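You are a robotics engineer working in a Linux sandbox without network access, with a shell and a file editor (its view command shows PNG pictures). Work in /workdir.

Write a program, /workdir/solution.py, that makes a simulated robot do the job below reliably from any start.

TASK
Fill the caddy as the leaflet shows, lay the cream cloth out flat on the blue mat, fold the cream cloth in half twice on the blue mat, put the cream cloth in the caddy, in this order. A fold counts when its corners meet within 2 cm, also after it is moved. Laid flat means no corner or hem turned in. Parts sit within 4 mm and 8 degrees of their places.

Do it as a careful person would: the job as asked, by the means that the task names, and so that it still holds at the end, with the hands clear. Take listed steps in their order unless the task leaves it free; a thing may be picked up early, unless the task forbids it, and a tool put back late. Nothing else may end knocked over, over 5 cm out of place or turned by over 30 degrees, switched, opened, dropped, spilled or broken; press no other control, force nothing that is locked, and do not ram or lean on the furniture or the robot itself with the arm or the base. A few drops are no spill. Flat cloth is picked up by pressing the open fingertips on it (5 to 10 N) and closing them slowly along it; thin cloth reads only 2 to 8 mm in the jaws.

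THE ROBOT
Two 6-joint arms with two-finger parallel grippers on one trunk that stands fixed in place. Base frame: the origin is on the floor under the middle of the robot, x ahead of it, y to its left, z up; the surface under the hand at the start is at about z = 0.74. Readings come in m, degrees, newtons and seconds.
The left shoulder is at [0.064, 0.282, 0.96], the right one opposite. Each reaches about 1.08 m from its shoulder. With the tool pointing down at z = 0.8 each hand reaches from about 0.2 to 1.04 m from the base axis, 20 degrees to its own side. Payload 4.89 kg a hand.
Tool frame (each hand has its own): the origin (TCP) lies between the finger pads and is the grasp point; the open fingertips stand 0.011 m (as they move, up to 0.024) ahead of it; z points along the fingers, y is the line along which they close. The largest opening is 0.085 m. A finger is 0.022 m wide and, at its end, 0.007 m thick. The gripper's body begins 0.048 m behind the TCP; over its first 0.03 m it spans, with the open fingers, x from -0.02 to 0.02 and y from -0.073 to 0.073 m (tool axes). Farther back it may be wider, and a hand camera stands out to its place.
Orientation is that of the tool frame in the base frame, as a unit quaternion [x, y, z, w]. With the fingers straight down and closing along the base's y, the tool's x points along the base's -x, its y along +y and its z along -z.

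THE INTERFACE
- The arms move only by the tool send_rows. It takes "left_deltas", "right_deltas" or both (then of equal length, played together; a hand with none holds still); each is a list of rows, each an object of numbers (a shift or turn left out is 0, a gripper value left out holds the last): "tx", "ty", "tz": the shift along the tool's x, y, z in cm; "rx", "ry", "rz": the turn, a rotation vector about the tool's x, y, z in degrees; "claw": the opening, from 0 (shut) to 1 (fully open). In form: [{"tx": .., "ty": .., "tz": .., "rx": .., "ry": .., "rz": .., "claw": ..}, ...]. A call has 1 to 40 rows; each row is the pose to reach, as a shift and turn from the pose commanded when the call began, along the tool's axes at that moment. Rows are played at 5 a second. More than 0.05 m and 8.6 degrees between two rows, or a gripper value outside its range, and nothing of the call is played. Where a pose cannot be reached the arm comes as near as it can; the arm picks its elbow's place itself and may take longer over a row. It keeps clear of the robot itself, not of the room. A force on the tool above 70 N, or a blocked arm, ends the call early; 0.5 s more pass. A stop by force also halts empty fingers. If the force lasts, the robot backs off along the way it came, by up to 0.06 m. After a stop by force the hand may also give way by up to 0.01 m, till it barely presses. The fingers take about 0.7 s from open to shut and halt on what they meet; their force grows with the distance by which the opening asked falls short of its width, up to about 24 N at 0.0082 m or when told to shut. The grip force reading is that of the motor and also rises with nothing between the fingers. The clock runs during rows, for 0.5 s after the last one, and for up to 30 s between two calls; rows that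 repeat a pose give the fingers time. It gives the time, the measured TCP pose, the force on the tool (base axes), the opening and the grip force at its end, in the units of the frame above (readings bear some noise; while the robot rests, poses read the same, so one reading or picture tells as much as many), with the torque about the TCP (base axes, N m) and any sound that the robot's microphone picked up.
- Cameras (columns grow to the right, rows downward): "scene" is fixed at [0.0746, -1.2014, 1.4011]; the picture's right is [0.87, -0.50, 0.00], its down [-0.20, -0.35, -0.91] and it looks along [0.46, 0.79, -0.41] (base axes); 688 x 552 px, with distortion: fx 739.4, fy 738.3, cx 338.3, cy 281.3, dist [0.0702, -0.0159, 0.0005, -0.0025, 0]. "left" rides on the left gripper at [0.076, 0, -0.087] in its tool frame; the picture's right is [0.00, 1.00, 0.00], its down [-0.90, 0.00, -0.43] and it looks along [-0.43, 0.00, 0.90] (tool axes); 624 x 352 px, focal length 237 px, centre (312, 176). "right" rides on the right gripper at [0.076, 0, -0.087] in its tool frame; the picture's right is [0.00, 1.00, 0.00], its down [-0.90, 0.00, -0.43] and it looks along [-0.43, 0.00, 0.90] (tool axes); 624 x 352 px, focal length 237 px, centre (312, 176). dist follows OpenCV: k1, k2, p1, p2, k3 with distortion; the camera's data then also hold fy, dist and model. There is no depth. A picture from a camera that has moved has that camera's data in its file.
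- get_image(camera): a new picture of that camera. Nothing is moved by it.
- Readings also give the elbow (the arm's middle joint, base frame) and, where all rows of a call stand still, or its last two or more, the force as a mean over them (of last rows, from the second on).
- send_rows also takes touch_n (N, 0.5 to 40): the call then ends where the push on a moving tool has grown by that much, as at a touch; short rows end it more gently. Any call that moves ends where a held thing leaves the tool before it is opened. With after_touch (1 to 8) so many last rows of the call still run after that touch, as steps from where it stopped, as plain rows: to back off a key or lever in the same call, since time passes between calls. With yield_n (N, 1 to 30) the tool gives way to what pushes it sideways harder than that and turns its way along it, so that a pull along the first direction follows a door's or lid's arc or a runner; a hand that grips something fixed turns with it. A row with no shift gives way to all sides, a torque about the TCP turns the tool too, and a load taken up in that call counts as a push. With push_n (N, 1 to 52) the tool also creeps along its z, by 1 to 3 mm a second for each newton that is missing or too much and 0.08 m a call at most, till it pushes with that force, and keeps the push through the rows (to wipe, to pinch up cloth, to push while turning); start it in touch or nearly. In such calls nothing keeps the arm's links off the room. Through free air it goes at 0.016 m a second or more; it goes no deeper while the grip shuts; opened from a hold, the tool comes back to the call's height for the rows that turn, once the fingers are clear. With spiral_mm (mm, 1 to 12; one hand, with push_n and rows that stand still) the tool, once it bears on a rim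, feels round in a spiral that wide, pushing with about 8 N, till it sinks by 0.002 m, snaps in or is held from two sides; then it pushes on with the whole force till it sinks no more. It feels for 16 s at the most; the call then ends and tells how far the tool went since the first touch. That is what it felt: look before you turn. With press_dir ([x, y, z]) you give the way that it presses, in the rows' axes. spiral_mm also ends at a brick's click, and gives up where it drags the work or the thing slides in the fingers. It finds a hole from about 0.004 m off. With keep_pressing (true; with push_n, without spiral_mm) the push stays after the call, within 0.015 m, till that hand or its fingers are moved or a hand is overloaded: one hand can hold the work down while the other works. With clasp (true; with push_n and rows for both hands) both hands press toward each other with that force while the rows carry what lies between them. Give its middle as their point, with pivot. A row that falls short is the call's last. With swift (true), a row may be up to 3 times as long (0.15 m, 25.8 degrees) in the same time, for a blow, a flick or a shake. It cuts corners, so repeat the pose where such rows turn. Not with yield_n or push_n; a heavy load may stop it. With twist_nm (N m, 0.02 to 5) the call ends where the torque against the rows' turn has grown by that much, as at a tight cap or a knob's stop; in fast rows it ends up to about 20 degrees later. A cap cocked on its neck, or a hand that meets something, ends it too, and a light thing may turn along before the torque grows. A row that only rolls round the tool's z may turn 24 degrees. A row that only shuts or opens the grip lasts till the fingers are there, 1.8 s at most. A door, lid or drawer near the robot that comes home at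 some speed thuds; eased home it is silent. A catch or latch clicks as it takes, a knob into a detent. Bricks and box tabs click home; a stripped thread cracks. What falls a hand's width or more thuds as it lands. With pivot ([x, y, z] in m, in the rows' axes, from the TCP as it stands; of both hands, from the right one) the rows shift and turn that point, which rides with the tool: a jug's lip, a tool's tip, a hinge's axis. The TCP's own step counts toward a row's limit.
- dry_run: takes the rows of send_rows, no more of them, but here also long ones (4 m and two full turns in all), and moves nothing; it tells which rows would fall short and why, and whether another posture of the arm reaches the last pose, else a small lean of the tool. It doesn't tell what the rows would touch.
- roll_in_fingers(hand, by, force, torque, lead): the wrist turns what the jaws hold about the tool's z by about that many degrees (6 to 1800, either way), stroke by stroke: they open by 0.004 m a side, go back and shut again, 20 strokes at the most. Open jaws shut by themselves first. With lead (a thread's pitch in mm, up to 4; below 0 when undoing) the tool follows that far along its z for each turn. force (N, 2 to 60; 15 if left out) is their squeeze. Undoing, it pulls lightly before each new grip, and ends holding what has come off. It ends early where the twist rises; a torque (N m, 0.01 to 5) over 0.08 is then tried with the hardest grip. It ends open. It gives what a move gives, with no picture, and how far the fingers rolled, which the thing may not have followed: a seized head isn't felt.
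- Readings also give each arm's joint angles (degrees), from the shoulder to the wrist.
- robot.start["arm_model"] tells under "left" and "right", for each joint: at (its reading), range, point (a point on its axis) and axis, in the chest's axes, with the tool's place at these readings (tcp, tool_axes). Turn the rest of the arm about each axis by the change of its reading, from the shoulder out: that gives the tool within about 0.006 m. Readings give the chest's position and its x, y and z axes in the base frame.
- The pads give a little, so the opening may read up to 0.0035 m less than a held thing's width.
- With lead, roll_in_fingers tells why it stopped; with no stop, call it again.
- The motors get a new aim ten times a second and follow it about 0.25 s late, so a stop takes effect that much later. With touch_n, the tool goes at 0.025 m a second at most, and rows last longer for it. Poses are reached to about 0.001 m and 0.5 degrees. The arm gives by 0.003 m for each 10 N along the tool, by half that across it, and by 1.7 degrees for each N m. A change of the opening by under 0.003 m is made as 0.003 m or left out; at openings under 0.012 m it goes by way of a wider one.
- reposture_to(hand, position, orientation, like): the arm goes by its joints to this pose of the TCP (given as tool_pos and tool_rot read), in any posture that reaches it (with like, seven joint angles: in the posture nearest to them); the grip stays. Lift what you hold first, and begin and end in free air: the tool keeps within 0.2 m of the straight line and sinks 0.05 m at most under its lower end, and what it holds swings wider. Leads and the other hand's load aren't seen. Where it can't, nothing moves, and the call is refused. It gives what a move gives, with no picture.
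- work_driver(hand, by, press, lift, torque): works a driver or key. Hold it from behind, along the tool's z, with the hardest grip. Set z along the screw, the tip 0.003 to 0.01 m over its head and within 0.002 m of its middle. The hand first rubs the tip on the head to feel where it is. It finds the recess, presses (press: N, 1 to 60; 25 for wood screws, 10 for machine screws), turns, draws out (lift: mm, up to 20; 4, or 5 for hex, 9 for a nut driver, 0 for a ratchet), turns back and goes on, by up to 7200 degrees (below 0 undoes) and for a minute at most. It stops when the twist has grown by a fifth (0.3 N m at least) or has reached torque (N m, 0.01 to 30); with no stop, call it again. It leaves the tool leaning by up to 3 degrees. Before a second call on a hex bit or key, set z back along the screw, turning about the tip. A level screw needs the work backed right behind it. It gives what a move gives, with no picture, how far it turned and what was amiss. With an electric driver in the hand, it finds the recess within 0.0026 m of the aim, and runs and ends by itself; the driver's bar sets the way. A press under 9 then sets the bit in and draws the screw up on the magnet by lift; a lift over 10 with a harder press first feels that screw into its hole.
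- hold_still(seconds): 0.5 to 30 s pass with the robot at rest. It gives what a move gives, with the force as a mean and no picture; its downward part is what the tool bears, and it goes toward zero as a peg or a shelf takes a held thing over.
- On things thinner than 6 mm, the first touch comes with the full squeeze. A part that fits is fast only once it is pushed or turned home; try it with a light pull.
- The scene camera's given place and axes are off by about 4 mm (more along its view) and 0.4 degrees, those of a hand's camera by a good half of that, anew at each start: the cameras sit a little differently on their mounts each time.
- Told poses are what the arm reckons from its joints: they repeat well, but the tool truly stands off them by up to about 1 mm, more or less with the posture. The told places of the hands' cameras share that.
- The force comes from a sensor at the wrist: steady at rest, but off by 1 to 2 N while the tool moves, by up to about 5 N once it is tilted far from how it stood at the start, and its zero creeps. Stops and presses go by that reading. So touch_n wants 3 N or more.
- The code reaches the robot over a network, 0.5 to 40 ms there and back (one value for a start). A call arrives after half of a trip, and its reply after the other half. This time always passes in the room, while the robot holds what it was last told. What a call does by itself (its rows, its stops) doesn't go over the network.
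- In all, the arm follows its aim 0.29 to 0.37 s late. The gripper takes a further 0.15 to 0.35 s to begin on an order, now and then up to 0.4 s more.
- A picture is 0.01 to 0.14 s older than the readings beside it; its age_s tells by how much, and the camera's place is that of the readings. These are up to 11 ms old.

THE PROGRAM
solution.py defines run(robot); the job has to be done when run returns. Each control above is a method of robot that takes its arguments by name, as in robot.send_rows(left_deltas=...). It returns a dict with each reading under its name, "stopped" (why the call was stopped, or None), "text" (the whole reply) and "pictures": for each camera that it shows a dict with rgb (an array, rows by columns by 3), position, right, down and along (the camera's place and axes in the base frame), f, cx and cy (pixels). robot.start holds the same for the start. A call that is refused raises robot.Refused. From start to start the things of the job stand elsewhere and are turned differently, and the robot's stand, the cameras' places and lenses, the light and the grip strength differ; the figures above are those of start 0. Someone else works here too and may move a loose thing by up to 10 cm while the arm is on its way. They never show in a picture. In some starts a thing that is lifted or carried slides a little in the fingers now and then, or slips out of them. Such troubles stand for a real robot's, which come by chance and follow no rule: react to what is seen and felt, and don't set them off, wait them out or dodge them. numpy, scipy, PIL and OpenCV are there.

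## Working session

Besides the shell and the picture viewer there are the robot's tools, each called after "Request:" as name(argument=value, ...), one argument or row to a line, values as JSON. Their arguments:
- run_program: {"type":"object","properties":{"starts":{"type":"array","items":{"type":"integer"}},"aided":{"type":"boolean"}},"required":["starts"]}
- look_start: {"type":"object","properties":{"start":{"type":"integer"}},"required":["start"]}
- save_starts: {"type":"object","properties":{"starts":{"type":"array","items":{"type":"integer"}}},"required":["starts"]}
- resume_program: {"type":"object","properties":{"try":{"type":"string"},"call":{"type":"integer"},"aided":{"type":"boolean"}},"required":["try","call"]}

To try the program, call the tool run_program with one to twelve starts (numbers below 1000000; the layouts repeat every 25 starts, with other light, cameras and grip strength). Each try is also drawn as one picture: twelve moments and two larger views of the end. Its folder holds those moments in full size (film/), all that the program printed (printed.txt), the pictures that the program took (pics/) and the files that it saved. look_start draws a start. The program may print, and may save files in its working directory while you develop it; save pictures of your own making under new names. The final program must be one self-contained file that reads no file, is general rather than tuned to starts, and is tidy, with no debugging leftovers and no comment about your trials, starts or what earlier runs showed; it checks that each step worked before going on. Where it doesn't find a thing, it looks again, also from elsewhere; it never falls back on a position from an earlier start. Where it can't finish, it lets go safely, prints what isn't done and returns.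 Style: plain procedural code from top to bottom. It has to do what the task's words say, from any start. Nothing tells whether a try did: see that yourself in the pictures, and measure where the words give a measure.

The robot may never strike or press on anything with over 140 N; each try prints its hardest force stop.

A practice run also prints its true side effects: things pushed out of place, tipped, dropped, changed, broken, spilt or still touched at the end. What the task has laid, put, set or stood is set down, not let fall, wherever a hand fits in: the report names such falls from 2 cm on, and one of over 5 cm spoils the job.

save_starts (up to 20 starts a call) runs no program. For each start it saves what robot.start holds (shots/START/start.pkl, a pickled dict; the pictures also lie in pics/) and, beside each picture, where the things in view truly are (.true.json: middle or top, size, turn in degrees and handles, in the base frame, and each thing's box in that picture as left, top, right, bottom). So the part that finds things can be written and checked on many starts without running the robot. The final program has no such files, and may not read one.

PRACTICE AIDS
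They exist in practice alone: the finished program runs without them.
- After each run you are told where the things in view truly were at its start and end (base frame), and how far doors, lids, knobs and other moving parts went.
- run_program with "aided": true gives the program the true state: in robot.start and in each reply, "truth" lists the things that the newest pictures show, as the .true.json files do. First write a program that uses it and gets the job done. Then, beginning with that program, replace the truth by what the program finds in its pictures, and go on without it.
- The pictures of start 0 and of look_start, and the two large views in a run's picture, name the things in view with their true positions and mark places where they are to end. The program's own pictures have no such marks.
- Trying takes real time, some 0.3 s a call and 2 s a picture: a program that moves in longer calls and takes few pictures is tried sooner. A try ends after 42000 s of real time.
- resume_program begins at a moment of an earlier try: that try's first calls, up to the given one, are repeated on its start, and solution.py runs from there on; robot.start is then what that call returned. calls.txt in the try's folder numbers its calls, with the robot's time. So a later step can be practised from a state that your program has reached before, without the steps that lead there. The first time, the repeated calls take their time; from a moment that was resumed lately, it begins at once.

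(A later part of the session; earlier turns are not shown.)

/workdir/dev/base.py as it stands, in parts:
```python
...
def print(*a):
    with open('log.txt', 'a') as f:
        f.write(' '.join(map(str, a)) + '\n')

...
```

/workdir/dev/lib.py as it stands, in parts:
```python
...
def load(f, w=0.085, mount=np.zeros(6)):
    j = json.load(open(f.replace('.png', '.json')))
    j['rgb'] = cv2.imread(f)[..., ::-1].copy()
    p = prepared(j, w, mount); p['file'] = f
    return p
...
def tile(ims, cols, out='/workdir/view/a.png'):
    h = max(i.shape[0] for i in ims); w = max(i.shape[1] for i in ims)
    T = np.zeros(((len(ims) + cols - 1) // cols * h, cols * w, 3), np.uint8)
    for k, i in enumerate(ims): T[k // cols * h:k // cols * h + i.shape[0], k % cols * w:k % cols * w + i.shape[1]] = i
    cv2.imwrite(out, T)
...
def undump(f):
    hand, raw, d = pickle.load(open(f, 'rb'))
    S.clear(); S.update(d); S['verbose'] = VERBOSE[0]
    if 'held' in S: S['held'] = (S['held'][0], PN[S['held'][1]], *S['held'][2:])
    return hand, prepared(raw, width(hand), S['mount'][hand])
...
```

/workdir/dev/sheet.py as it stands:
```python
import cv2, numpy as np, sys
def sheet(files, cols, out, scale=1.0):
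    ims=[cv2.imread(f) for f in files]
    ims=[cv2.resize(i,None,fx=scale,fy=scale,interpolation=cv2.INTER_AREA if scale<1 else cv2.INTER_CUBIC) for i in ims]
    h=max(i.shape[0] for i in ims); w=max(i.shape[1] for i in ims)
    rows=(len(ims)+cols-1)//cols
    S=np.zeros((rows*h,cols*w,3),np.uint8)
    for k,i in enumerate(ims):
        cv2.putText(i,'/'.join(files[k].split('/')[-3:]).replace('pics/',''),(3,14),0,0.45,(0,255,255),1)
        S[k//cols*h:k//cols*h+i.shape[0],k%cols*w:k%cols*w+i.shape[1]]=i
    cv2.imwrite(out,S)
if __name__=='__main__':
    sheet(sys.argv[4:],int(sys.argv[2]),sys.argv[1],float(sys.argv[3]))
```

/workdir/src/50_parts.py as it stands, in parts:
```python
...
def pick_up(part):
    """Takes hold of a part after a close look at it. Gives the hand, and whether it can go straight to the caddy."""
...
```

```bash
cd /workdir; cat src/60_cloth.py src/90_run.py; cat dev/devlog.py dev/build.py dev/c1.py dev/g.sh
```

```text
# ---------------------------------------------------------------- handling cloth

def fingertips(hand, tip, rot, opening):
    """The waypoint that sets the fingertips down on a place. The hand tilts in the pads' plane if it has to reach."""
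    ways = []
    for tilt in (0, 5, -5, 10, -10, 15, -15, 20, -20, 25, -25, 30, -30, 35, -35):
        axes = rot * turn('y', tilt)
        place = tip - axes.apply(UP * ahead(opening)) + UP * 0.011 * abs(axes.apply((1, 0, 0))[2])
        ways.append((min(reach_left(hand, place, axes), 0.012), place, axes))
    return *max(ways, key=lambda way: way[0])[1:], opening


def tip_of(hand):
    tcp, axes = pose(hand)
    return tcp + axes.apply(UP * ahead(width(hand)))


def cloth_floor(xy):
    """The height of flat cloth under a fingertip at this place."""
    return 0.001 + (MAT_Z if on_mat(xy, 0.012) else TABLE_Z)


def press(spots, opening, force):
    """Presses fingertips on the cloth; spots gives a place and a rotation for each hand."""
    goals = {hand: fingertips(hand, at(xy, cloth_floor(xy)), rot, opening) for hand, (xy, rot) in spots.items()}
    if min(clearance(place + rot.apply(hand_points(opening))) for place, rot, _ in goals.values()) < 0.003:
        raise Trouble('there is no room for the hands at the cloth')
    together({hand: (place + UP * 0.06, rot, opening) for hand, (place, rot, _) in goals.items()})
    play({hand: stay(hand, opening, 2) for hand in spots})
    move({hand: [(place + UP * rise, rot, opening) for rise in (0.012, 0.003)] for hand, (place, rot, _) in goals.items()})
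    for _ in range(6):
        play({hand: stay(hand, opening) for hand in spots}, push_n=force)
        if all(reading(hand, 'contact_force')[2] > 0.6 * force for hand in spots):
            return
    raise Trouble('the fingertips did not meet the cloth')


def holds_cloth(hand):
    return 0.0004 < width(hand) < 0.014 and reading(hand, 'finger_force') > 1.5


def check_hold(hands):
    log('  hold?', [(width(h), reading(h, 'finger_force')) for h in hands])
    if not all(holds_cloth(hand) for hand in hands):
        raise Trouble('the cloth is not in the fingers')


def shut(hands):
    """Shuts the fingers and eases them off the ground, whose friction keeps them from gripping fully."""
    play({hand: stay(hand, 0, 1) for hand in hands})
    log('  shut', [(width(h), reading(h, 'finger_force')) for h in hands])
    play({hand: [(pose(hand)[0] + UP * 0.003, pose(hand)[1], 0)] * 6 for hand in hands})
    check_hold(hands)


def pinch(spots):
    """Pinches up a ridge of cloth with each hand."""
    press(spots, PINCH, 7)
    play({hand: sum((stay(hand, opening, 1) for opening in (0.027, 0.020, 0.0135)), []) + stay(hand, 0.007, 4)
          for hand in spots}, push_n=7)
    shut(spots)


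def drag(spots, shifts, force=4):
    """Presses shut fingertips on the cloth and draws them along, but never from the table against the mat's edge."""
    press({hand: (xy, fingertips(hand, at(xy + shifts[hand], TABLE_Z), rot, 0)[1]) for hand, (xy, rot) in spots.items()},
          0, force)
    goals = {}
    for hand in spots:
        way = np.linspace(0, 1, 30)[:, None] * at(shifts[hand], 0)
        blocked = on_mat(tip_of(hand) + way, 0.013) & ~on_mat(tip_of(hand), 0.009)
        goals[hand] = [(pose(hand)[0] + way[max(np.argmax(blocked) - 1, 0) if blocked.any() else -1], None, None)]
    move(goals, step=0.008, push_n=force)
    move({hand: [(pose(hand)[0] + UP * 0.04, None, None)] for hand in spots})


def side_by_side(x, y, z, spread, lean=0.0, opening=0.0):
    """Waypoints for both hands, closing along x with their cameras outward."""
    return {hand: fingertips(hand, np.array([x, y + side * spread / 2, z]), turn('y', -lean) * down(-90 * side), opening)
            for hand, side in HANDS.items()}


def together(*stages, **options):
    """Takes the hands through stages, each of which holds a waypoint for each hand."""
    return move({hand: [stage[hand] for stage in stages] for hand in stages[0]}, **options)


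def see_cloth(middle):
    """The cloth's outline from both hands' cameras."""
    views = side_by_side(middle[0], middle[1], 0.93, 0.2, opening=FULL_OPEN)
    move({hand: way_to(hand, *view) for hand, view in views.items()})
    outline = cloth_outline(*[look(hand) for hand in HANDS])
    if outline is None:
        raise Trouble('the cloth is not where it was')
    S['cloth'] = outline
    log('  cloth', area_of(outline), cloth_report(corners_of(outline)))
    return outline


# ---------------------------------------------------------------- laying the cloth flat

def stretch(outline):
    """Draws the far corners of a crumpled cloth away from the rest and from each other."""
    corners = corners_of(outline)
    x = corners[[0, 3], 0].mean() + CLOTH_SIZE[0]
    y = S['mat'][1] - CLOTH_SIZE[1] / 2 if on_mat(corners[1:3], -0.02).all() else corners[1, 1] + 0.005
    goals = {'right': (x, y), 'left': (x, y + CLOTH_SIZE[1])}
    starts = {'right': corners[1], 'left': corners[2]}
    drag({hand: (starts[hand] - (0.014, 0.02 * side), down(-90 * side)) for hand, side in HANDS.items()},
         {hand: goals[hand] - starts[hand] for hand in HANDS}, 6)


def lay_out(outline):
    """Hangs the cloth from its far corners and draws it onto the mat. Slanted fingers keep its hem from tucking under."""
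    inset = 0.04
    _, right, left, _ = corners_of(outline)
    along = unit(left - right)
    outward = np.array([along[1], -along[0]])
    spots, full = {}, CLOTH_SIZE[1] - 0.003
    for (hand, side), corner in zip(HANDS.items(), (left, right)):
        for margin in (0.024, 0.03, 0.018, 0.036, 0.042, 0.048, 0.054):
            spots[hand] = corner - outward * inset - along * side * margin, down(heading(outward) - 90 * side)
            if on_mat(spots[hand][0], 0.014) == on_mat(spots[hand][0], -0.006):
                break
        full -= margin
    pinch(spots)
    (x, y), spread = np.mean([tip_of(hand) for hand in HANDS], 0)[:2], np.linalg.norm(tip_of('left') - tip_of('right'))
    full, hang = min(full, spread + 0.03), CLOTH_SIZE[0] - inset - PINCH / 2
    near, middle = S['mat'][:2] - (MAT_HALF[0] + 0.017, 0)
    together({hand: (pose(hand)[0] + UP * 0.03, None, 0) for hand in HANDS},
             side_by_side(x - 0.06, y, 0.77 + hang, min(spread, full)),
             side_by_side(near - 0.03, middle, 0.77 + hang, full), step=0.035)
    log('  hang', [(width(h), reading(h, 'finger_force')) for h in HANDS], cloth_report())
    end = near + hang + 0.02
    together(*[side_by_side(x, middle, z, full, lean) for x, z, lean in
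               ((near - 0.02, MAT_Z + hang, 0), (end - 0.08, 0.805, 22), (end, 0.779, 45))], step=0.025)
    together(side_by_side(end - 0.003, middle, 0.756, full, 45), step=0.006)
    slip_off(HANDS)


def smooth(outline, margin):
    """Draws the far hem outward at some distance from its corners, which opens the pinched ridge."""
    corners = corners_of(outline)
    spots, shifts, slack = {}, {}, CLOTH_SIZE[1] - (corners[2, 1] - corners[1, 1])
    goal = np.clip(corners[[0, 3], 0].max() + CLOTH_SIZE[0] + 0.015, S['mat'][0] + 0.125, S['mat'][0] + 0.16) + margin / 12
    for (hand, side), corner in zip(HANDS.items(), corners[[2, 1]]):
        edge = edge_at(outline, corner - (0.05, side * margin), np.array([1.0, 0]))
        spots[hand] = edge - (0.012, 0), down(-90 * side)
        shifts[hand] = np.array([goal - edge[0], side * np.clip(0.002 + slack / 2, 0, 0.02)])
    drag(spots, shifts)


def is_flat(outline):
    corners = corners_of(outline)
    sides = np.linalg.norm(corners - np.roll(corners, 1, 0), axis=1)
    log('  sides', sides * 1000, area_of(outline) / CLOTH_SIZE.prod())
    return ((np.abs(sides - np.tile(CLOTH_SIZE[::-1], 2)) < 0.009).all() and on_mat(corners).all()
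            and area_of(outline) > 0.94 * CLOTH_SIZE.prod())


def lay_flat(outline):
    if area_of(outline) < 0.65 * CLOTH_SIZE.prod():
        stretch(outline)
        outline = see_cloth(outline.mean(0) + (0.05, 0.04))
    lay_out(outline)
    outline = see_cloth(S['mat'])
    for margin in (0.022, 0.09, 0.022, 0.09):
        smooth(outline, margin)
        outline = see_cloth(S['mat'])
        if margin > 0.05 and is_flat(outline):
            break
    return outline


# ---------------------------------------------------------------- folding the cloth

def first_fold(outline):
    """Lifts the cloth by the line between its stripes and lays it down doubled, its near end just over the table's edge."""
    corners = corners_of(outline)
    middle = corners.mean(0)
    along = unit(corners[1:3].mean(0) - middle)
    ends = [edge_at(outline, middle, sign * along) - sign * 0.018 * along for sign in (-1, 1)]
    hands = sorted(HANDS, key=lambda hand: reach_left(hand, at(ends[1], 0.8), down()))
    together({hand: fingertips(hand, at(end + (0, 0.1 * HANDS[hand]), 0.9), down(), PINCH) for hand, end in zip(hands, ends)})
    pinch({hand: (end, down(heading(along))) for hand, end in zip(hands, ends)})
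    log('  mid', hands, cloth_report(), [tip_of(h) - S['mat'] for h in hands])
    hang, spread = (CLOTH_SIZE[1] - PINCH) / 2, np.linalg.norm(tip_of('left') - tip_of('right'))
    start = min(-0.1 - 0.6 * max(S['mat'][0] - 0.7, 0), S['mat'][1])
    end = start + hang + 0.02

    def crease_at(y, z, roll=0, opening=0.0):
        near = np.array([S['edge'] + 0.018 - OVERHANG, y, z])
        return {hand: fingertips(hand, tip, down(0, 0, roll), opening)
                for hand, tip in zip(hands, (near, near + turn('z', 1.5).apply((spread, 0, 0))))}

    together({hand: fingertips(hand, at(tip_of(hand), 0.76 + hang), down(), 0) for hand in hands},
             crease_at(start - 0.03, 0.76 + hang), step=0.03)
    log('  hang', [(width(h), reading(h, 'finger_force')) for h in HANDS], cloth_report())
    together(crease_at(start - 0.01, MAT_Z + hang), crease_at(end - 0.05, 0.79, -15), crease_at(end, 0.753, -30), step=0.015)
    log('  laid', cloth_report())
    together(*[crease_at(y, z, -30, 0.015) for y, z in [(end, 0.753)] * 2 + [(end + 0.025, 0.785)]], step=0.015)
    together({hand: fingertips(hand, at(tip_of(hand) + (-0.02, 0.09 * side, 0), 0.86), down(), 0.015)
              for hand, side in HANDS.items()}, step=0.03)
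    return see_cloth((S['edge'] + 0.125, end - hang / 2))


def flatwise(tips, z, lean, opening=0.0, yaw=0.0):
    """Waypoints that put the nearer finger's tip of one hand, or of the left and the right one, at their places."""
    ways = {}
    for (hand, tip), side in zip(tips.items(), (1, -1)):
        rot = turn('z', yaw) * turn('y', -lean) * turn('x', -6 * side * (len(tips) - 1)) * down(-90 * side)
        ways[hand] = at(tip, z) + rot.apply((0, side * opening / 2, -ahead(opening))), rot, opening
    return ways


def scoop(ys):
    """Takes the cloth's overhanging end by its faces, at a y for each hand. Gives the places of the fingertips."""
    def end_at(x, apart=0.0):
        return {hand: np.array([S['edge'] + x, y + apart * HANDS[hand]]) for hand, y in ys.items()}

    together(flatwise(end_at(-0.05, 0.04), 0.84, 20, 0.07), *[flatwise(end_at(-0.03), z, SCOOP_LEAN, 0.07) for z in (0.76, 0.714)])
    together(*[flatwise(end_at(-0.003), 0.714, SCOOP_LEAN, 0.07)] * 2, step=0.012)
    if len(ys) == 1: look('right')  # DEV
    together(*[flatwise(end_at(x), z, SCOOP_LEAN, opening) for x, z, opening in
               [(-0.003, 0.732, 0.055), (-0.003, 0.748, 0.04)]
               + [(0.008, 0.749, opening) for opening in (0.04, 0.03, 0.02, 0.01, 0.006, 0.006, 0.006)]], step=0.008)
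    play({hand: stay(hand, 0, 1) for hand in ys})
    log('  scooped', cloth_report())
    check_hold(ys)
    return end_at(0.008)


def second_fold(outline):
    """Hangs the doubled cloth from its overhanging end, lays its other end at the mat's near edge and folds back onto that."""
    near = corners_of(outline)[0]
    crease = edge_at(outline, near + (0.03, 0.08), np.array([0, 1.0]))
    grips = scoop({'left': crease[1] - 0.018, 'right': near[1] + 0.017})
    hang, end = CLOTH_SIZE[0] - 0.018, np.array([S['mat'][0] - MAT_HALF[0], near[1]])

    def held_at(x, height, lean):
        return flatwise({hand: end + (x, tip[1] - near[1]) for hand, tip in grips.items()}, MAT_Z + height, lean)

    def folded_back(angles):
        return [held_at(0.029 + 0.115 * (1 + np.cos(a)), 0.009 + 0.09 * np.sin(a), np.degrees(a) / 2 - 45)
                for a in np.radians(angles)]

    together(held_at(-0.01, 0.09, 15), held_at(0, hang + 0.02, 0), step=0.02)
    log('  hang', cloth_report())
    for stages in ([held_at(0.005, hang - 0.005, 0), held_at(0.095, hang - 0.055, 0), held_at(0.21, 0.11, 0)], None):
        together(*stages or folded_back(range(90, 151, 15)), step=0.015)
        seen = cloth_outline(look('right'))
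        if seen is not None:
            end = seen[np.argmax(seen @ (-1, -1) - (np.linalg.norm(seen - end, axis=1) > 0.05))]
        log('  end', end - S['mat'][:2], cloth_report())
    together(*folded_back((165, 180)), step=0.01)
    log('  placed', cloth_report())
    slip_off(HANDS)
    return see_cloth(end + (0.07, 0.085))


def slip_off(hands):
    """Opens the fingers a little and draws them back off the cloth's end."""
    move({hand: [(pose(hand)[0] + UP * rise - pose(hand)[1].apply(UP * back), None, 0.015)
                 for back, rise in [(0, 0.002)] * 3 + [(0.035, 0.002), (0.035, 0.05)]] for hand in hands}, step=0.015)


# ---------------------------------------------------------------- putting the cloth in the caddy

def rake(outline, shift):
    """Pushes the twice folded cloth toward the robot by its crease. Slanted fingers keep it from rolling up."""
    middle = corners_of(outline).mean(0)
    crease = np.mean([edge_at(outline, middle + (0, side * 0.046), np.array([1.0, 0])) for side in (-1, 1)], 0)

    def behind(x, z):
        return fingertips('right', at(crease + (x, 0), MAT_Z + z), down(0, 20), FULL_OPEN)

    send('right', *behind(0.024, 0.06))
    move({'right': [behind(0.024, 0.01), behind(0.024, 0.002)]}, step=0.02)
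    move({'right': [behind(-shift, 0.002)]}, step=0.008)
    log('  pushed', shift, reading('right', 'contact_force'), cloth_report())
    move({'right': [behind(0.03 - shift, 0.01), behind(0.04 - shift, 0.06)]}, step=0.02)


def bring_to_edge(outline):
    """Brings the cloth's open side just over the table's edge. Gives the y of its corners."""
    lack = corners_of(outline)[0, 0] - S['edge'] + OVERHANG
    for _ in range(4):
        rake(outline, lack)
        pic = look_from('right', np.array([S['edge'] + 0.01, corners_of(outline)[0, 1] + 0.04, 0.9]), down(90, -20))
        outline = cloth_outline(pic)
        if outline is None:
            break
        side = corners_of(outline)[0, 1]
        lack = OVERHANG + 0.002 - np.mean([overhang_in(pic, side + y) for y in (0.02, 0.075)])
        log('  overhang', [overhang_in(pic, side + y) for y in (0.02, 0.075)], cloth_report())
        if lack < 0.003:
            return side
    raise Trouble("the cloth does not slide to the table's edge")


def tow(grip, inset):
    """Swings the held cloth round toward the caddy, draws it over the wall and lays it on the bin's floor."""
    place, rot = S['caddy']
    goal, inward = place + rot.apply(BIN_MIDDLE + (0.08 - inset, 0, 0)), heading(rot.apply((0, 1, 0)))

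    def held_at(tip, yaw):
        z = np.interp(rot.inv().apply(tip - goal)[1], (-0.045, -0.025, 0.02, 0.09, 0.17, 0.22, 0.28),
                      (0.753, 0.762, 0.78, 0.8, 0.8, 0.775, 0.755))
        return flatwise({'right': tip}, z, SCOOP_LEAN - yaw / 10, 0, yaw)

    pivot = np.array([0.085, 0.06, 0])
    together(*[held_at(at(grip, 0) + pivot - turn('z', yaw).apply(pivot) - (0, yaw * 0.0005, 0), yaw)
               for yaw in range(0, 71, 10)], step=0.015)
    log('  turned', tip_of('right') - goal, cloth_report())
    before = rot.inv().apply(tip_of('right') - goal)[1] - 0.02
    together(*[held_at(goal + rot.apply((x, y, 0)), inward + yaw) for x, y, yaw in
               ((-0.06, 0.28, -20), (-0.05, 0.22, -20), (-0.045, 0.17, -20), (-0.035, 0.09, -15), (-0.015, 0.02, -5),
                (0, -0.025, 0), (0, -0.045, 0)) if y < before], step=0.015)
    look('right')  # DEV
    log('  laid', width('right'), cloth_report())
    check_hold(['right'])
    slip_off(['right'])


def stow(outline):
    inset = 0.04
    grip = scoop({'right': bring_to_edge(outline) + inset})['right']
    look('right')  # DEV
    tow(grip, inset)
    place, rot = S['caddy']
    look_from('right', place + rot.apply(BIN_MIDDLE + (0.02, 0, 0.17)), down(0, -20))
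    log('  END', cloth_report())


def folds_in(outline):
    """How often the cloth has been folded neatly, by the size of its outline; None if it has no such shape."""
    size = np.sort(cv2.minAreaRect(np.float32(outline))[1])
    log('  size', size * 1000, area_of(outline) / size.prod())
    if is_flat(outline):
        return 0
    for folds, neat in ((1, (0.175, 0.272)), (2, (0.148, 0.174))):
        if (np.abs(size - neat) < 0.012).all() and area_of(outline) > 0.85 * size.prod():
            return folds


def fold_and_stow():
    """Takes the cloth through its steps. After each, the cloth's outline tells which one is due."""
    steps, outline = [lay_flat, first_fold, second_fold, stow], None
    for _ in range(8):
        try:
            if outline is None:
                locate_cloth()
                outline = see_cloth(S['cloth'].mean(0) + (0.03, 0))
            folds = folds_in(outline)
            step = lay_flat if folds is None else steps[folds + 1]
            log('STEP', step.__name__)
            outline = step(outline)
            if step is stow:
                return
        except Trouble as trouble:
            log('TROUBLE', trouble, [pose(h)[0] for h in HANDS])
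            free_hands()
            if step is stow: raise  # DEV
            outline = None
    raise Trouble('the cloth could not be folded and put away')


# ---------------------------------------------------------------- the job

def run(robot):
    S.clear()
    S.update(robot=robot, now=robot.start, mount={hand: np.zeros(6) for hand in HANDS}, parts={}, filled=0)
    try:
        survey()
        fill_caddy()
        lay_flat()
    except Trouble as trouble:
        log('GAVE UP', trouble)
        print('Not done:', trouble)


import os, time
np.set_printoptions(precision=4, suppress=True, linewidth=200)
_NAMES = {'starch bottle': 'blue starch bottle', 'stain stick': 'yellow stain stick', 'clothes brush': 'round clothes brush', 'lint roll': 'green lint roll', 'stopper': 'orange stopper'}
def log(*a):
    t = S['now']['time'] if 'now' in S else 0
    line = f'{t:6.1f} ' + ' '.join(f'{x:.4g}' if isinstance(x, float) else str(x) for x in a)
    if 'robot' in S:
        with open('log.txt', 'a') as f: f.write(line + '\n')
    elif S.get('verbose'): print(line)
def truth_of(part, place, rot):
    name = _NAMES[part.name] if part else 'caddy'
    T = [t for t in S.get('truth') or [] if t['name'] == name and 'centre' in t]
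    if not T: return ''
    c = middle_of(part, place, rot) if part else place + UP * 0.032
    return f"| err {np.round((c - T[0]['centre']) * 1000, 1)} tilt {T[0]['tilt']}"
def true_cloth():
    T = [t for t in S.get('truth') or S['now'].get('truth') or [] if t['name'] == 'cream cloth']
    return T[0] if T else None
def variant():
    return int(os.getcwd().split('start')[-1]) // 25
def dump(hand, reply):
    import pickle, inspect
    S['truth'] = reply.get('truth')
    S['n'] = S.get('n', 0) + 1
    d = {k: v for k, v in S.items() if k not in ('robot', 'now', 'held')}
    d['now'] = {k: v for k, v in S['now'].items() if k not in ('pictures', 'arm_model')}
    if 'held' in S: d['held'] = (S['held'][0], S['held'][1].name, *S['held'][2:])
    who = [f.function for f in inspect.stack()[2:5] if f.function != 'look_from'][0]
    pickle.dump((hand, dict(reply['pictures'][hand]), d), open(f"d{S['n']:03d}_{who}.pkl", 'wb'))
def restore(robot, f):
    import pickle, glob
    d = pickle.load(open(sorted(glob.glob('/workdir/runs/' + f))[-1], 'rb'))[2]
    S.clear(); S.update(d); S.update(robot=robot, now=robot.start)
    if 'held' in S: S['held'] = (S['held'][0], {p.name: p for p in PARTS}[S['held'][1]], *S['held'][2:])
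def cloth_truth():
    T = [t for t in (S['now'].get('truth') or []) if t['name'] == 'cream cloth']
    T = T or [t for t in (S.get('truth') or []) if t['name'] == 'cream cloth']
    return T[0] if T else None
def cloth_report(seen=None):
    t = cloth_truth()
    if t is None: return ''
    C = np.array(t['own_corners'])[[1, 2, 3, 0]]
    s = f"true {np.round((C - S['mat']) * 1000).astype(int).tolist()} open {t['lies_open']} top {t['top_z']}"
    D = np.linalg.norm(C[:, None] - C[None], axis=-1) * 1000
    if D.max() < 120:
        return f"at {np.round((C.mean(0) - S['mat']) * 1000).astype(int).tolist()} {np.round((C - C.mean(0)) * 1000).astype(int).tolist()} top {t['top_z']} SPREAD {D.max():.0f}"
    elif D[1, 2] < 100: s += f" B-T near {np.round((C[3] - C[0]) * 1000)} far {np.round((C[2] - C[1])[:2] * 1000)}"
    elif D[0, 1] < 150: s += f" PAIRS {np.round((C[0] - C[1])[:2] * 1000)} {np.round((C[3] - C[2])[:2] * 1000)}"
    else: s += f" sides {D[0,1]:.0f} {D[1,2]:.0f} {D[2,3]:.0f} {D[3,0]:.0f}"
    if seen is not None: s += f" seen-true {np.round((seen - C[:, :2]) * 1000).astype(int).tolist()}"
    return s
def quick_start(robot):
    """skips the parts: mat, caddy from the truth, cameras calibrated on the mat"""
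    S.clear()
    S.update(robot=robot, now=robot.start, mount={hand: np.zeros(6) for hand in HANDS}, parts={}, filled=0)
    S['mat'] = np.array([t for t in robot.start['truth'] if t['name'] == 'blue mat'][0]['top'])
    S['caddy'] = at(S['mat'][:2] + (-0.015, -0.37), TABLE_Z), Rot.identity()
    for hand, side in HANDS.items():
        calibrate(hand, mat_outline, S['mat'], Rot.identity(), (0.0003, 0.0003, 0, 0, 0, 0),
              [((0, 0.05 * side, 0.24), down(0, -20)), ((0, 0.02 * side, 0.19), down(-90 * side, -10)), ((0, 0.02 * side, 0.19), down(-45 * side, 5))])
    locate_edge()
def spread_true():
    C = np.array(cloth_truth()['own_corners'])
    return np.linalg.norm(C[:, None] - C[None], axis=-1).max()
"""build.py dev [extra files replacing 90_run] | build.py final"""
import glob, sys, re, ast
files = sorted(glob.glob('/workdir/src/*.py'))
if sys.argv[1] == 'dev':
    s = ''.join(open(f).read() for f in files + ['/workdir/dev/devlog.py'] + sys.argv[2:])
else:
    s = ''.join(open(f).read() for f in files)
    drop = set()
    for n in ast.walk(ast.parse(s)):
        if isinstance(n, ast.Expr) and isinstance(n.value, ast.Call) and getattr(n.value.func, 'id', '') == 'log':
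            drop |= set(range(n.lineno, n.end_lineno + 1))
    s = ''.join(l for k, l in enumerate(s.splitlines(True), 1) if k not in drop and '# DEV' not in l)
compile(s, 'solution.py', 'exec')
open('/workdir/solution.py', 'w').write(s)
print(len(s.splitlines()), 'lines')

def run(robot):
    quick_start(robot)
    S['filled'] = 5
    S['leaflet'] = at(S['mat'][:2] + (0.23, -0.05), TABLE_Z), Rot.identity()
    n = int(os.getcwd().split('start')[-1])
    k = STARTS.index(n)
    S['V1'] = [0.032, 0.037][k % 2]
    log('VARIANT', S['V1'])
    try:
        fold_and_stow()
    except Trouble as trouble:
        log('GAVE UP', trouble)
STARTS = [4, 9, 18, 20, 22, 54, 34, 43, 29, 47, 17, 59]
#!/bin/bash
# g.sh RUN regex [starts]: compact log lines
r=$1; re=$2; shift 2
for d in runs/${r}_start*; do s=${d##*start}; [ $# -gt 0 ] && ! [[ " $* " == *" $s "* ]] && continue
echo "== $s"; grep -E "$re" $d/log.txt | sed -E 's/array\(([^)]*)\)/\1/g; s/np.float64\(([^)]*)\)/\1/g; s/, /,/g; s/ +/ /g; s/ open [0-9.]+//; s/top 0\./top /; s/\[ /[/g; s/\. / /g; s/\.\]/]/g; s/ seen-true.*//' | cut -c1-${W:-200}; done
```

```bash
cd /workdir; ls shots/12 shots/12/pics; python3 - <<'E'
import json,glob
import numpy as np
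for k in (6,12,16,0,8,2,3):
    seen={}
    for f in sorted(glob.glob(f'shots/{k}/pics/*.true.json')):
        T=json.load(open(f))
        T=T if isinstance(T,list) else T.get('things',T)
        for t in T: seen[t['name']]=t
    print('==',k)
    for n,t in seen.items():
        if n=='cream cloth': print(n, np.round(t['own_corners'],3).tolist(), t.get('top_z'))
        elif n in('blue mat',): print(n,t.get('top'))
        elif 'centre' in t and 'leaflet' not in n: print(n,t['centre'])
E
python3 dev/sheet.py view/a.png 3 0.9 shots/6/pics/*left.png shots/12/pics/*left.png shots/16/pics/*left.png shots/6/pics/*scene.png shots/12/pics/*scene.png shots/16/pics/*scene.png
```

```text
shots/12:
pics
start.pkl

shots/12/pics:
000_left.json
000_left.png
000_left.true.json
000_right.json
000_right.png
000_right.true.json
000_scene.json
000_scene.png
000_scene.true.json
== 6
blue starch bottle [1.03, 0.228, 0.803]
yellow stain stick [0.815, 0.379, 0.786]
round clothes brush [0.958, 0.242, 0.793]
green lint roll [0.954, 0.357, 0.79]
orange stopper [0.817, 0.234, 0.752]
cream cloth [[0.543, 0.481, 0.688], [0.544, 0.143, 0.73], [0.819, 0.182, 0.742], [0.781, 0.501, 0.741]] 0.769
blue mat [0.775, -0.055, 0.744]
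caddy [0.76, -0.425, 0.772]
== 12
blue starch bottle [0.741, 0.278, 0.803]
yellow stain stick [0.724, 0.197, 0.786]
round clothes brush [0.916, 0.401, 0.793]
green lint roll [0.827, 0.376, 0.79]
cream cloth [[0.445, 0.515, 0.716], [0.442, 0.177, 0.707], [0.702, 0.164, 0.741], [0.695, 0.502, 0.741]] 0.768
blue mat [0.675, -0.055, 0.744]
== 16
blue starch bottle [0.666, 0.182, 0.803]
yellow stain stick [0.9, 0.141, 0.786]
round clothes brush [0.694, 0.106, 0.793]
green lint roll [0.816, 0.159, 0.79]
orange stopper [0.673, 0.359, 0.752]
cream cloth [[0.398, 0.401, 0.739], [0.39, 0.061, 0.714], [0.655, 0.049, 0.746], [0.656, 0.346, 0.771]] 0.771
blue mat [0.625, -0.155, 0.744]
caddy [0.61, -0.525, 0.772]
== 0
blue starch bottle [0.763, 0.145, 0.803]
yellow stain stick [0.696, 0.334, 0.787]
round clothes brush [0.938, 0.296, 0.793]
green lint roll [0.872, 0.211, 0.79]
orange stopper [0.758, 0.224, 0.752]
cream cloth [[0.449, 0.427, 0.741], [0.446, 0.09, 0.697], [0.691, 0.053, 0.745], [0.725, 0.392, 0.741]] 0.745
blue mat [0.675, -0.105, 0.744]
caddy [0.66, -0.475, 0.772]
== 8
blue starch bottle [0.69, 0.08, 0.803]
yellow stain stick [0.706, 0.294, 0.786]
round clothes brush [0.642, 0.35, 0.794]
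green lint roll [0.854, 0.265, 0.79]
orange stopper [0.759, 0.211, 0.752]
cream cloth [[0.393, 0.337, 0.694], [0.394, -0.002, 0.732], [0.672, 0.019, 0.745], [0.637, 0.354, 0.74]] 0.745
blue mat [0.625, -0.155, 0.744]
caddy [0.61, -0.525, 0.772]
== 2
blue starch bottle [0.777, 0.313, 0.803]
yellow stain stick [0.881, 0.375, 0.786]
round clothes brush [0.865, 0.235, 0.793]
green lint roll [1.036, 0.256, 0.79]
orange stopper [0.704, 0.453, 0.752]
cream cloth [[0.55, 0.393, 0.743], [0.557, 0.166, 0.741], [0.689, 0.156, 0.741], [0.715, 0.388, 0.741]] 0.781
blue mat [0.725, -0.055, 0.744]
caddy [0.71, -0.425, 0.772]
== 3
blue starch bottle [0.954, 0.144, 0.803]
yellow stain stick [0.859, 0.247, 0.786]
round clothes brush [0.648, 0.442, 0.793]
green lint roll [0.838, 0.319, 0.79]
orange stopper [0.938, 0.276, 0.752]
cream cloth [[0.55, 0.393, 0.743], [0.557, 0.166, 0.741], [0.689, 0.156, 0.741], [0.715, 0.388, 0.741]] 0.781
blue mat [0.725, -0.055, 0.744]
caddy [0.71, -0.425, 0.772]
```

View /workdir/view/a.png

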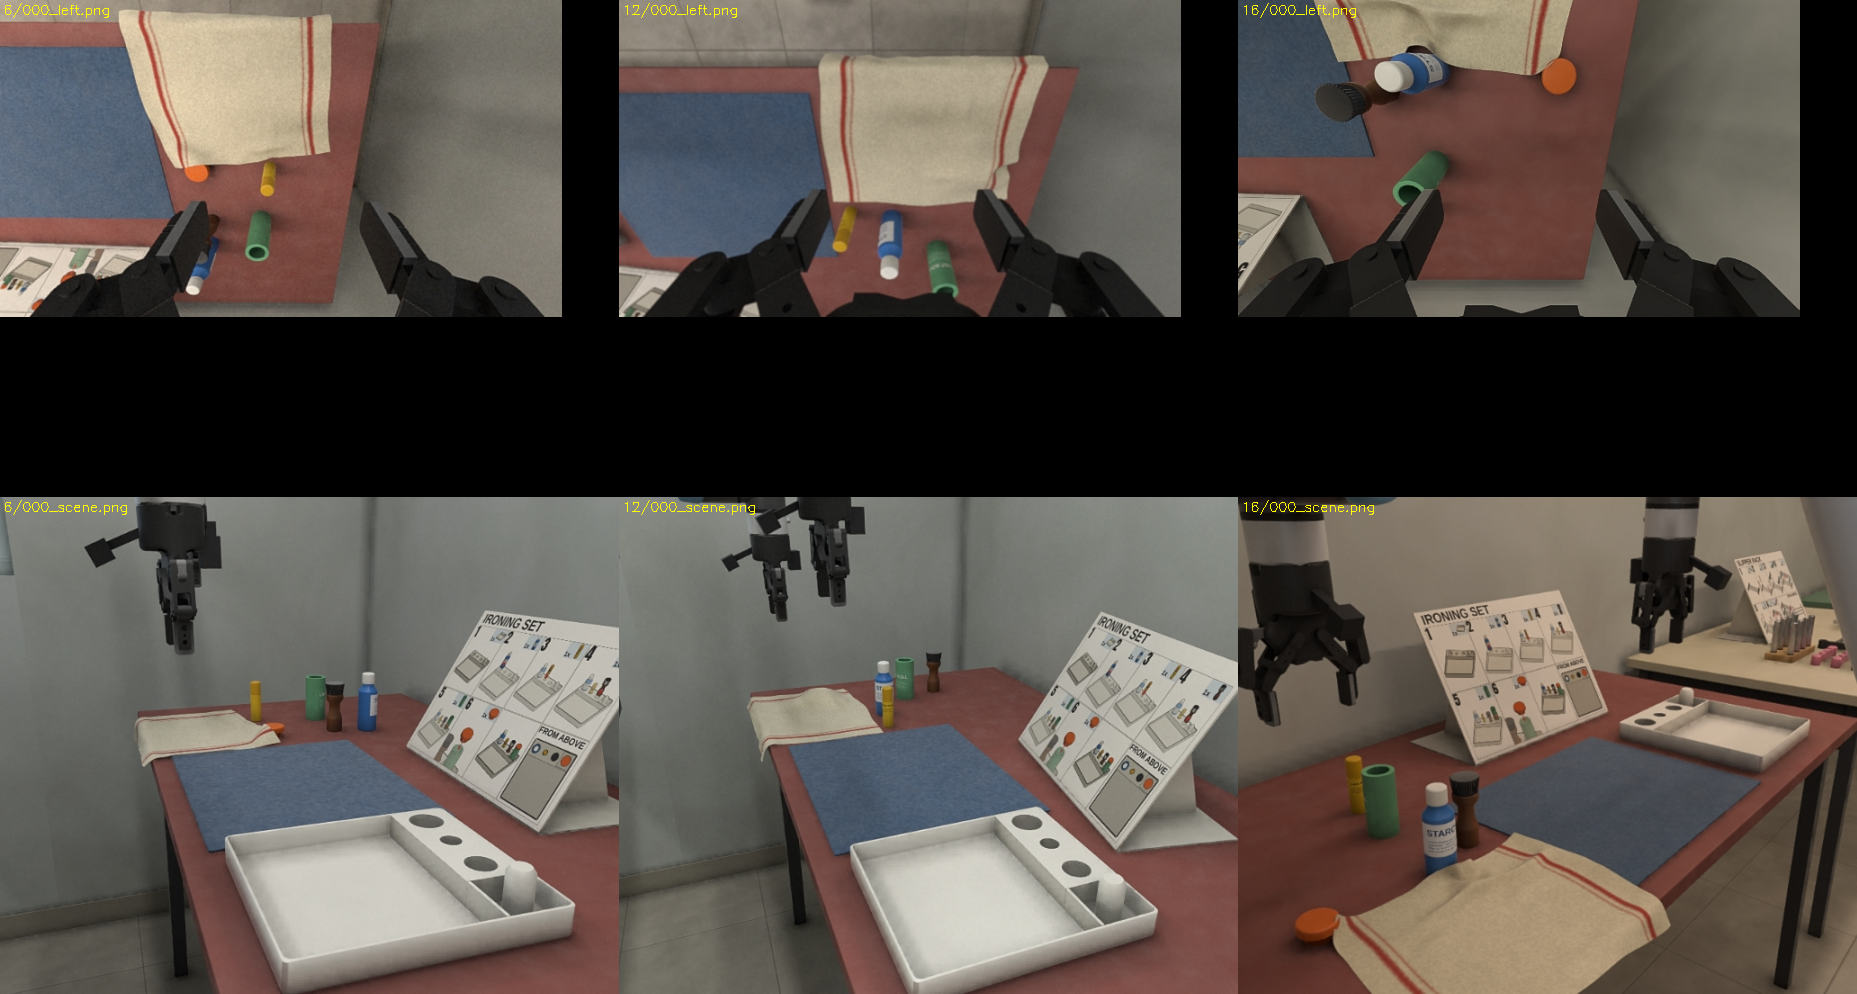

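```bash
cd /workdir; cat dev/lib.py dev/t22.py dev/t26.py; ls runs/037_start6 | head -60 | tr '\n' ' '; tail -22 runs/037_start6/log.txt | cut -c1-200; grep -l "left the tool" runs/03[0-8]_*/log.txt | wc -l; ls -d runs/03[0-8]_* | wc -l; grep -h -B1 -A4 "left the tool" runs/03[0-8]_*/log.txt | cut -c1-150 | head -70
```

```text
import glob, json, sys, re, os
for _f in sorted(glob.glob('/workdir/src/[0-8]*.py')) + ['/workdir/dev/devlog.py']:
    exec(compile(open(_f).read(), _f, 'exec'))
np.set_printoptions(precision=4, suppress=True, linewidth=170)
def load(f, w=0.085, mount=np.zeros(6)):
    j = json.load(open(f.replace('.png', '.json')))
    j['rgb'] = cv2.imread(f)[..., ::-1].copy()
    p = prepared(j, w, mount); p['file'] = f
    return p
def draw(p, outline, place, rot, im=None, k=2, col=(0, 255, 0)):
    if im is None:
        im = cv2.resize((p['rgb'][..., ::-1] * (0.6 + 0.4 * p['clear'][..., None])).astype(np.uint8), None, fx=k, fy=k, interpolation=cv2.INTER_CUBIC)
    if outline is not None:
        for u in project(p, place + outline(p, place, rot).mean(1) @ rot.as_matrix().T):
            u = np.round((u + 0.5) * k - 0.5).astype(int)
            if 0 <= u[0] < im.shape[1] and 0 <= u[1] < im.shape[0]: im[u[1], u[0]] = col
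    return im
def tile(ims, cols, out='/workdir/view/a.png'):
    h = max(i.shape[0] for i in ims); w = max(i.shape[1] for i in ims)
    T = np.zeros(((len(ims) + cols - 1) // cols * h, cols * w, 3), np.uint8)
    for k, i in enumerate(ims): T[k // cols * h:k // cols * h + i.shape[0], k % cols * w:k % cols * w + i.shape[1]] = i
    cv2.imwrite(out, T)
import pickle
PN = {p.name: p for p in PARTS}
def undump(f):
    hand, raw, d = pickle.load(open(f, 'rb'))
    S.clear(); S.update(d); S['verbose'] = VERBOSE[0]
    if 'held' in S: S['held'] = (S['held'][0], PN[S['held'][1]], *S['held'][2:])
    return hand, prepared(raw, width(hand), S['mount'][hand])
VERBOSE = [False]
exec(open('/workdir/dev/lib.py').read())
ims=[]
k=float(os.environ.get('K',0.75))
for pat in sys.argv[2:]:
    for f in sorted(glob.glob('/workdir/runs/'+pat)):
        hand,p=undump(f); ims.append(cv2.resize(p['rgb'][...,::-1].astype(np.uint8).copy(),None,fx=k,fy=k,interpolation=cv2.INTER_AREA)); cv2.putText(ims[-1],f.split('/')[-2][4:]+' '+f.split('/')[-1][:4]+' '+hand,(5,15),0,.5,(0,255,0))
tile(ims,int(sys.argv[1]))
# t26.py cols scale l,t,r,b patterns
exec(open('/workdir/dev/lib.py').read())
ims=[]; k=float(sys.argv[2]); l,t,r,b=map(int,sys.argv[3].split(','))
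for pat in sys.argv[4:]:
    for f in sorted(glob.glob('/workdir/runs/'+pat)):
        hand,raw,d=pickle.load(open(f,'rb')); im=np.asarray(raw['rgb'])[t:b,l:r,::-1].astype(np.float32)
        im=(255*(im/255)**0.7).astype(np.uint8)
        ims.append(cv2.resize(im,None,fx=k,fy=k,interpolation=cv2.INTER_CUBIC)); cv2.putText(ims[-1],f.split('/')[-2][:3]+f.split('/')[-2][9:].rjust(4)+' '+f.split('/')[-1][:4],(5,15),0,.5,(0,255,0))
tile(ims,int(sys.argv[1]))
calls.txt d001_first_found.pkl d002_first_found.pkl d003_calibrate.pkl d004_calibrate.pkl d005_calibrate.pkl d006_calibrate.pkl d007_calibrate.pkl d008_first_found.pkl d009_first_found.pkl d010_calibrate.pkl d011_calibrate.pkl d012_calibrate.pkl d013_first_found.pkl d014_survey.pkl d015_pick_up.pkl d016_look_at_held.pkl d017_pick_up.pkl d018_look_at_held.pkl d019_put_in_caddy.pkl d020_pick_up.pkl d021_look_at_held.pkl d022_pick_up.pkl d023_look_at_held.pkl d024_put_in_caddy.pkl d025_pick_up.pkl d026_search.pkl film film.png log.txt pics printed.txt solution.py  113.9   grip right [ 0.7746 -0.0343  0.819 ] z [ 0.  0. -1.] yaw 45 room 0.1766
 118.2    fit stain stick 1681 0.8854 [-0.0001  0.0003  1.    ]
 118.2   close [ 0.7742 -0.0337  0.744 ] shift [-0.0004  0.0006 -0.    ] axis [-0.0001  0.0003  1.    ] | err [-0.8 -0.7 -0. ] tilt 0
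 123.8   width 0.0242 27.7
 123.8   carry 0.02
 128.7    foot 0.9436 0.5669
 128.7   held [-0.345  -0.0616 -0.1356] [ 0.0044 -0.0018  1.    ] | err [ 0.2 -1.2  0.3] tilt 1
 128.7   caddy [0.2929 0.1894 0.    ] 0.8663 | err [ 0.4 -0.5  0. ] tilt 0
 133.5   down True -0.0002581 [0.2 0.3 1.5] [ 0.01  0.03 -0.01]
 137.5 seated? stain stick 0.66009367
 137.5   in | err [ 0.4 -1.5  0. ] tilt 0
 137.5 PART clothes brush
 137.5   grip left [0.9578 0.241  0.825 ] z [ 0.2241  0.1294 -0.9659] yaw 30 room 0.0402
 142.0    fit clothes brush 2946 0.716 [0.0017 0.0037 1.    ]
 142.0   close [0.9579 0.2395 0.7401] shift [ 0.0001 -0.0013  0.0001] axis [0.0017 0.0037 1.    ] | err [-0.  -2.3  0.1] tilt 0
 147.9   width 0.0382 27.9
 149.6   carry 0.02
 153.2 TROUBLE stopped in row 14 (left hand): the held thing left the tool; the commanded pose is now the measured one [array([ 0.7755, -0.0349,  0.8481]), array([ 0.5997, -0.4148,  0.9798])]
 159.8    fit clothes brush 347.9 0.52 [ 0.0003  0.0004 -1.    ]
 159.8   saw clothes brush [ 0.6979 -0.0776  0.8496] [ 0.0003  0.0004 -1.    ]
 159.8 TROUBLE the clothes brush does not stand [array([0.5596, 0.2875, 0.9791]), array([ 0.7794, -0.0719,  1.04  ])]
 159.8 GAVE UP the clothes brush does not stand
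6
29
 209.4   carry 0.02
 211.4 TROUBLE stopped in row 7 (right hand): the held thing left the tool; the commanded pose is now the measured one [array([0.5617, 0.2757, 0.9811]
 217.1   saw lint roll [ 0.6205 -0.0851  0.744 ] [0.0012 0.0013 1.    ]
 217.1   grip right [ 0.6206 -0.085   0.824 ] z [ 0.  0. -1.] yaw 45 room 0.1745
 220.6   close [ 0.6208 -0.0852  0.7443] shift [ 0.0004 -0.      0.0002] axis [0.0037 0.0035 1.    ] | err [-0.1  1.   0.3] tilt 0
 226.2   width 0.0408 30.5
--
 705.9   carry 0.07
 710.7 TROUBLE stopped in row 22 (right hand): the held thing left the tool; the commanded pose is now the measured one [array([0.5998, 0.2972, 0.9798
 715.6   saw lint roll [ 0.6348 -0.1402  0.744 ] [ 0.0018 -0.003   1.    ]
 715.6   grip right [ 0.6349 -0.1404  0.824 ] z [ 0.  0. -1.] yaw 45 room 0.124
 719.1   close [ 0.6354 -0.1411  0.7443] shift [ 0.0007 -0.0006  0.0002] axis [0.0041 0.0039 1.    ] | err [-0.4  0.1  0.3] tilt 0
 725.1   width 0.042 30.6
 725.1   carry 0.02
 727.9 TROUBLE stopped in row 11 (right hand): the held thing left the tool; the commanded pose is now the measured one [array([0.6001, 0.2966, 0.9798
 734.2   saw lint roll [ 0.6396 -0.2629  0.744 ] [0.0012 0.0014 1.    ]
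 734.2   grip right [ 0.6396 -0.2628  0.824 ] z [ 0.  0. -1.] yaw 45 room 0.04409
 737.7   close [ 0.6398 -0.2633  0.7443] shift [ 0.0004 -0.0003  0.0002] axis [0.0044 0.0022 1.    ] | err [0.  0.8 0.3] tilt 0
 743.8   width 0.0429 30.6
--
 251.3   down (2, 0) False [ 0.0017 -0.0001  0.0383] [-2.4  1.1  0.1] [-0.07  0.07  0.02] [0.822, -0.515, 0.828] 2 0.0437 2.8
 252.7 T stopped in row 4 (right hand): the held thing left the tool; the commanded pose is now the measured one
--
 243.7        0.041 0.0428 4.8
 248.2 T stopped in row 6 (right hand): the held thing left the tool; the commanded pose is now the measured one
 250.2   carry 0.02
 255.0    foot 0.9384 0.7117
 255.0   held [-0.1888 -0.6758  0.4077] [-0.0016  0.004   1.    ] | err [-0.1 -1.4 -0.1] tilt 0
 255.0   caddy [0.1309 0.1506 0.    ] 0.915 | err [0.3 0.1 0. ] tilt 0
--
 217.2   carry 0.02
 218.4 TROUBLE stopped in row 4 (right hand): the held thing left the tool; the commanded pose is now the measured one [array([0.5603, 0.2766, 0.9788]
 223.3    fit lint roll 1027 0.9327 [ 0.0005 -0.0009  1.    ]
 223.3   saw lint roll [ 0.7736 -0.0815  0.744 ] [ 0.0005 -0.0009  1.    ]
 223.3   grip right [ 0.7737 -0.0816  0.824 ] z [ 0.  0. -1.] yaw 45 room 0.1771
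 226.8    fit lint roll 5032 0.8743 [-0.0013 -0.0026  1.    ]
--
 149.6   carry 0.02
 153.2 TROUBLE stopped in row 14 (left hand): the held thing left the tool; the commanded pose is now the measured one [array([ 0.7755, -0.0349,  0.84
 159.8    fit clothes brush 347.9 0.52 [ 0.0003  0.0004 -1.    ]
 159.8   saw clothes brush [ 0.6979 -0.0776  0.8496] [ 0.0003  0.0004 -1.    ]
 159.8 TROUBLE the clothes brush does not stand [array([0.5596, 0.2875, 0.9791]), array([ 0.7794, -0.0719,  1.04  ])]
 159.8 GAVE UP the clothes brush does not stand
--
  78.5   carry 0.02
  80.5 TROUBLE stopped in row 5 (right hand): the held thing left the tool; the commanded pose is now the measured one [array([0.5588, 0.2756, 0.9796]
  87.3    fit starch bottle 465.3 0.7941 [0.0023 0.     1.    ]
  87.3   saw starch bottle [ 0.6881 -0.1001  0.744 ] [0.0023 0.     1.    ]
  87.3   grip right [ 0.6883 -0.1001  0.828 ] z [ 0.  0. -1.] yaw 45 room 0.1598
  90.9    fit starch bottle 2223 0.8175 [-0.0012 -0.0007  1.    ]
```

```bash
cd /workdir; python3 - <<'E'
exec(open('/workdir/dev/lib.py').read())
ims=[]
for f in sorted(glob.glob('runs/037_start*/d0*pick_up.pkl')):
    hand,p=undump(f)
    m=(p['maps']['yellow']>0.5)
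    if m.sum()>1200 and len(ims)<12:
        ys,xs=np.nonzero(m); cy,cx=int(np.median(ys)),int(np.median(xs))
        if abs(cx-312)>40: continue
        im=p['rgb'][max(cy-60,0):cy+60,cx-40:cx+40,::-1]
        ims.append(cv2.resize((255*(im/255)**0.7).astype(np.uint8),None,fx=2.5,fy=2.5,interpolation=cv2.INTER_CUBIC))
hand,p=undump('runs/037_start6/d026_search.pkl')
ims=ims[:7]
tile(ims,7,'/workdir/view/b.png')
a=cv2.imread('view/b.png'); b=p['rgb'][...,::-1].astype(np.uint8)
T=np.zeros((a.shape[0]+b.shape[0],max(a.shape[1],b.shape[1]),3),np.uint8); T[:a.shape[0],:a.shape[1]]=a; T[a.shape[0]:,:b.shape[1]]=b
cv2.imwrite('view/a.png',T)
E
```

```text
(no output)
```

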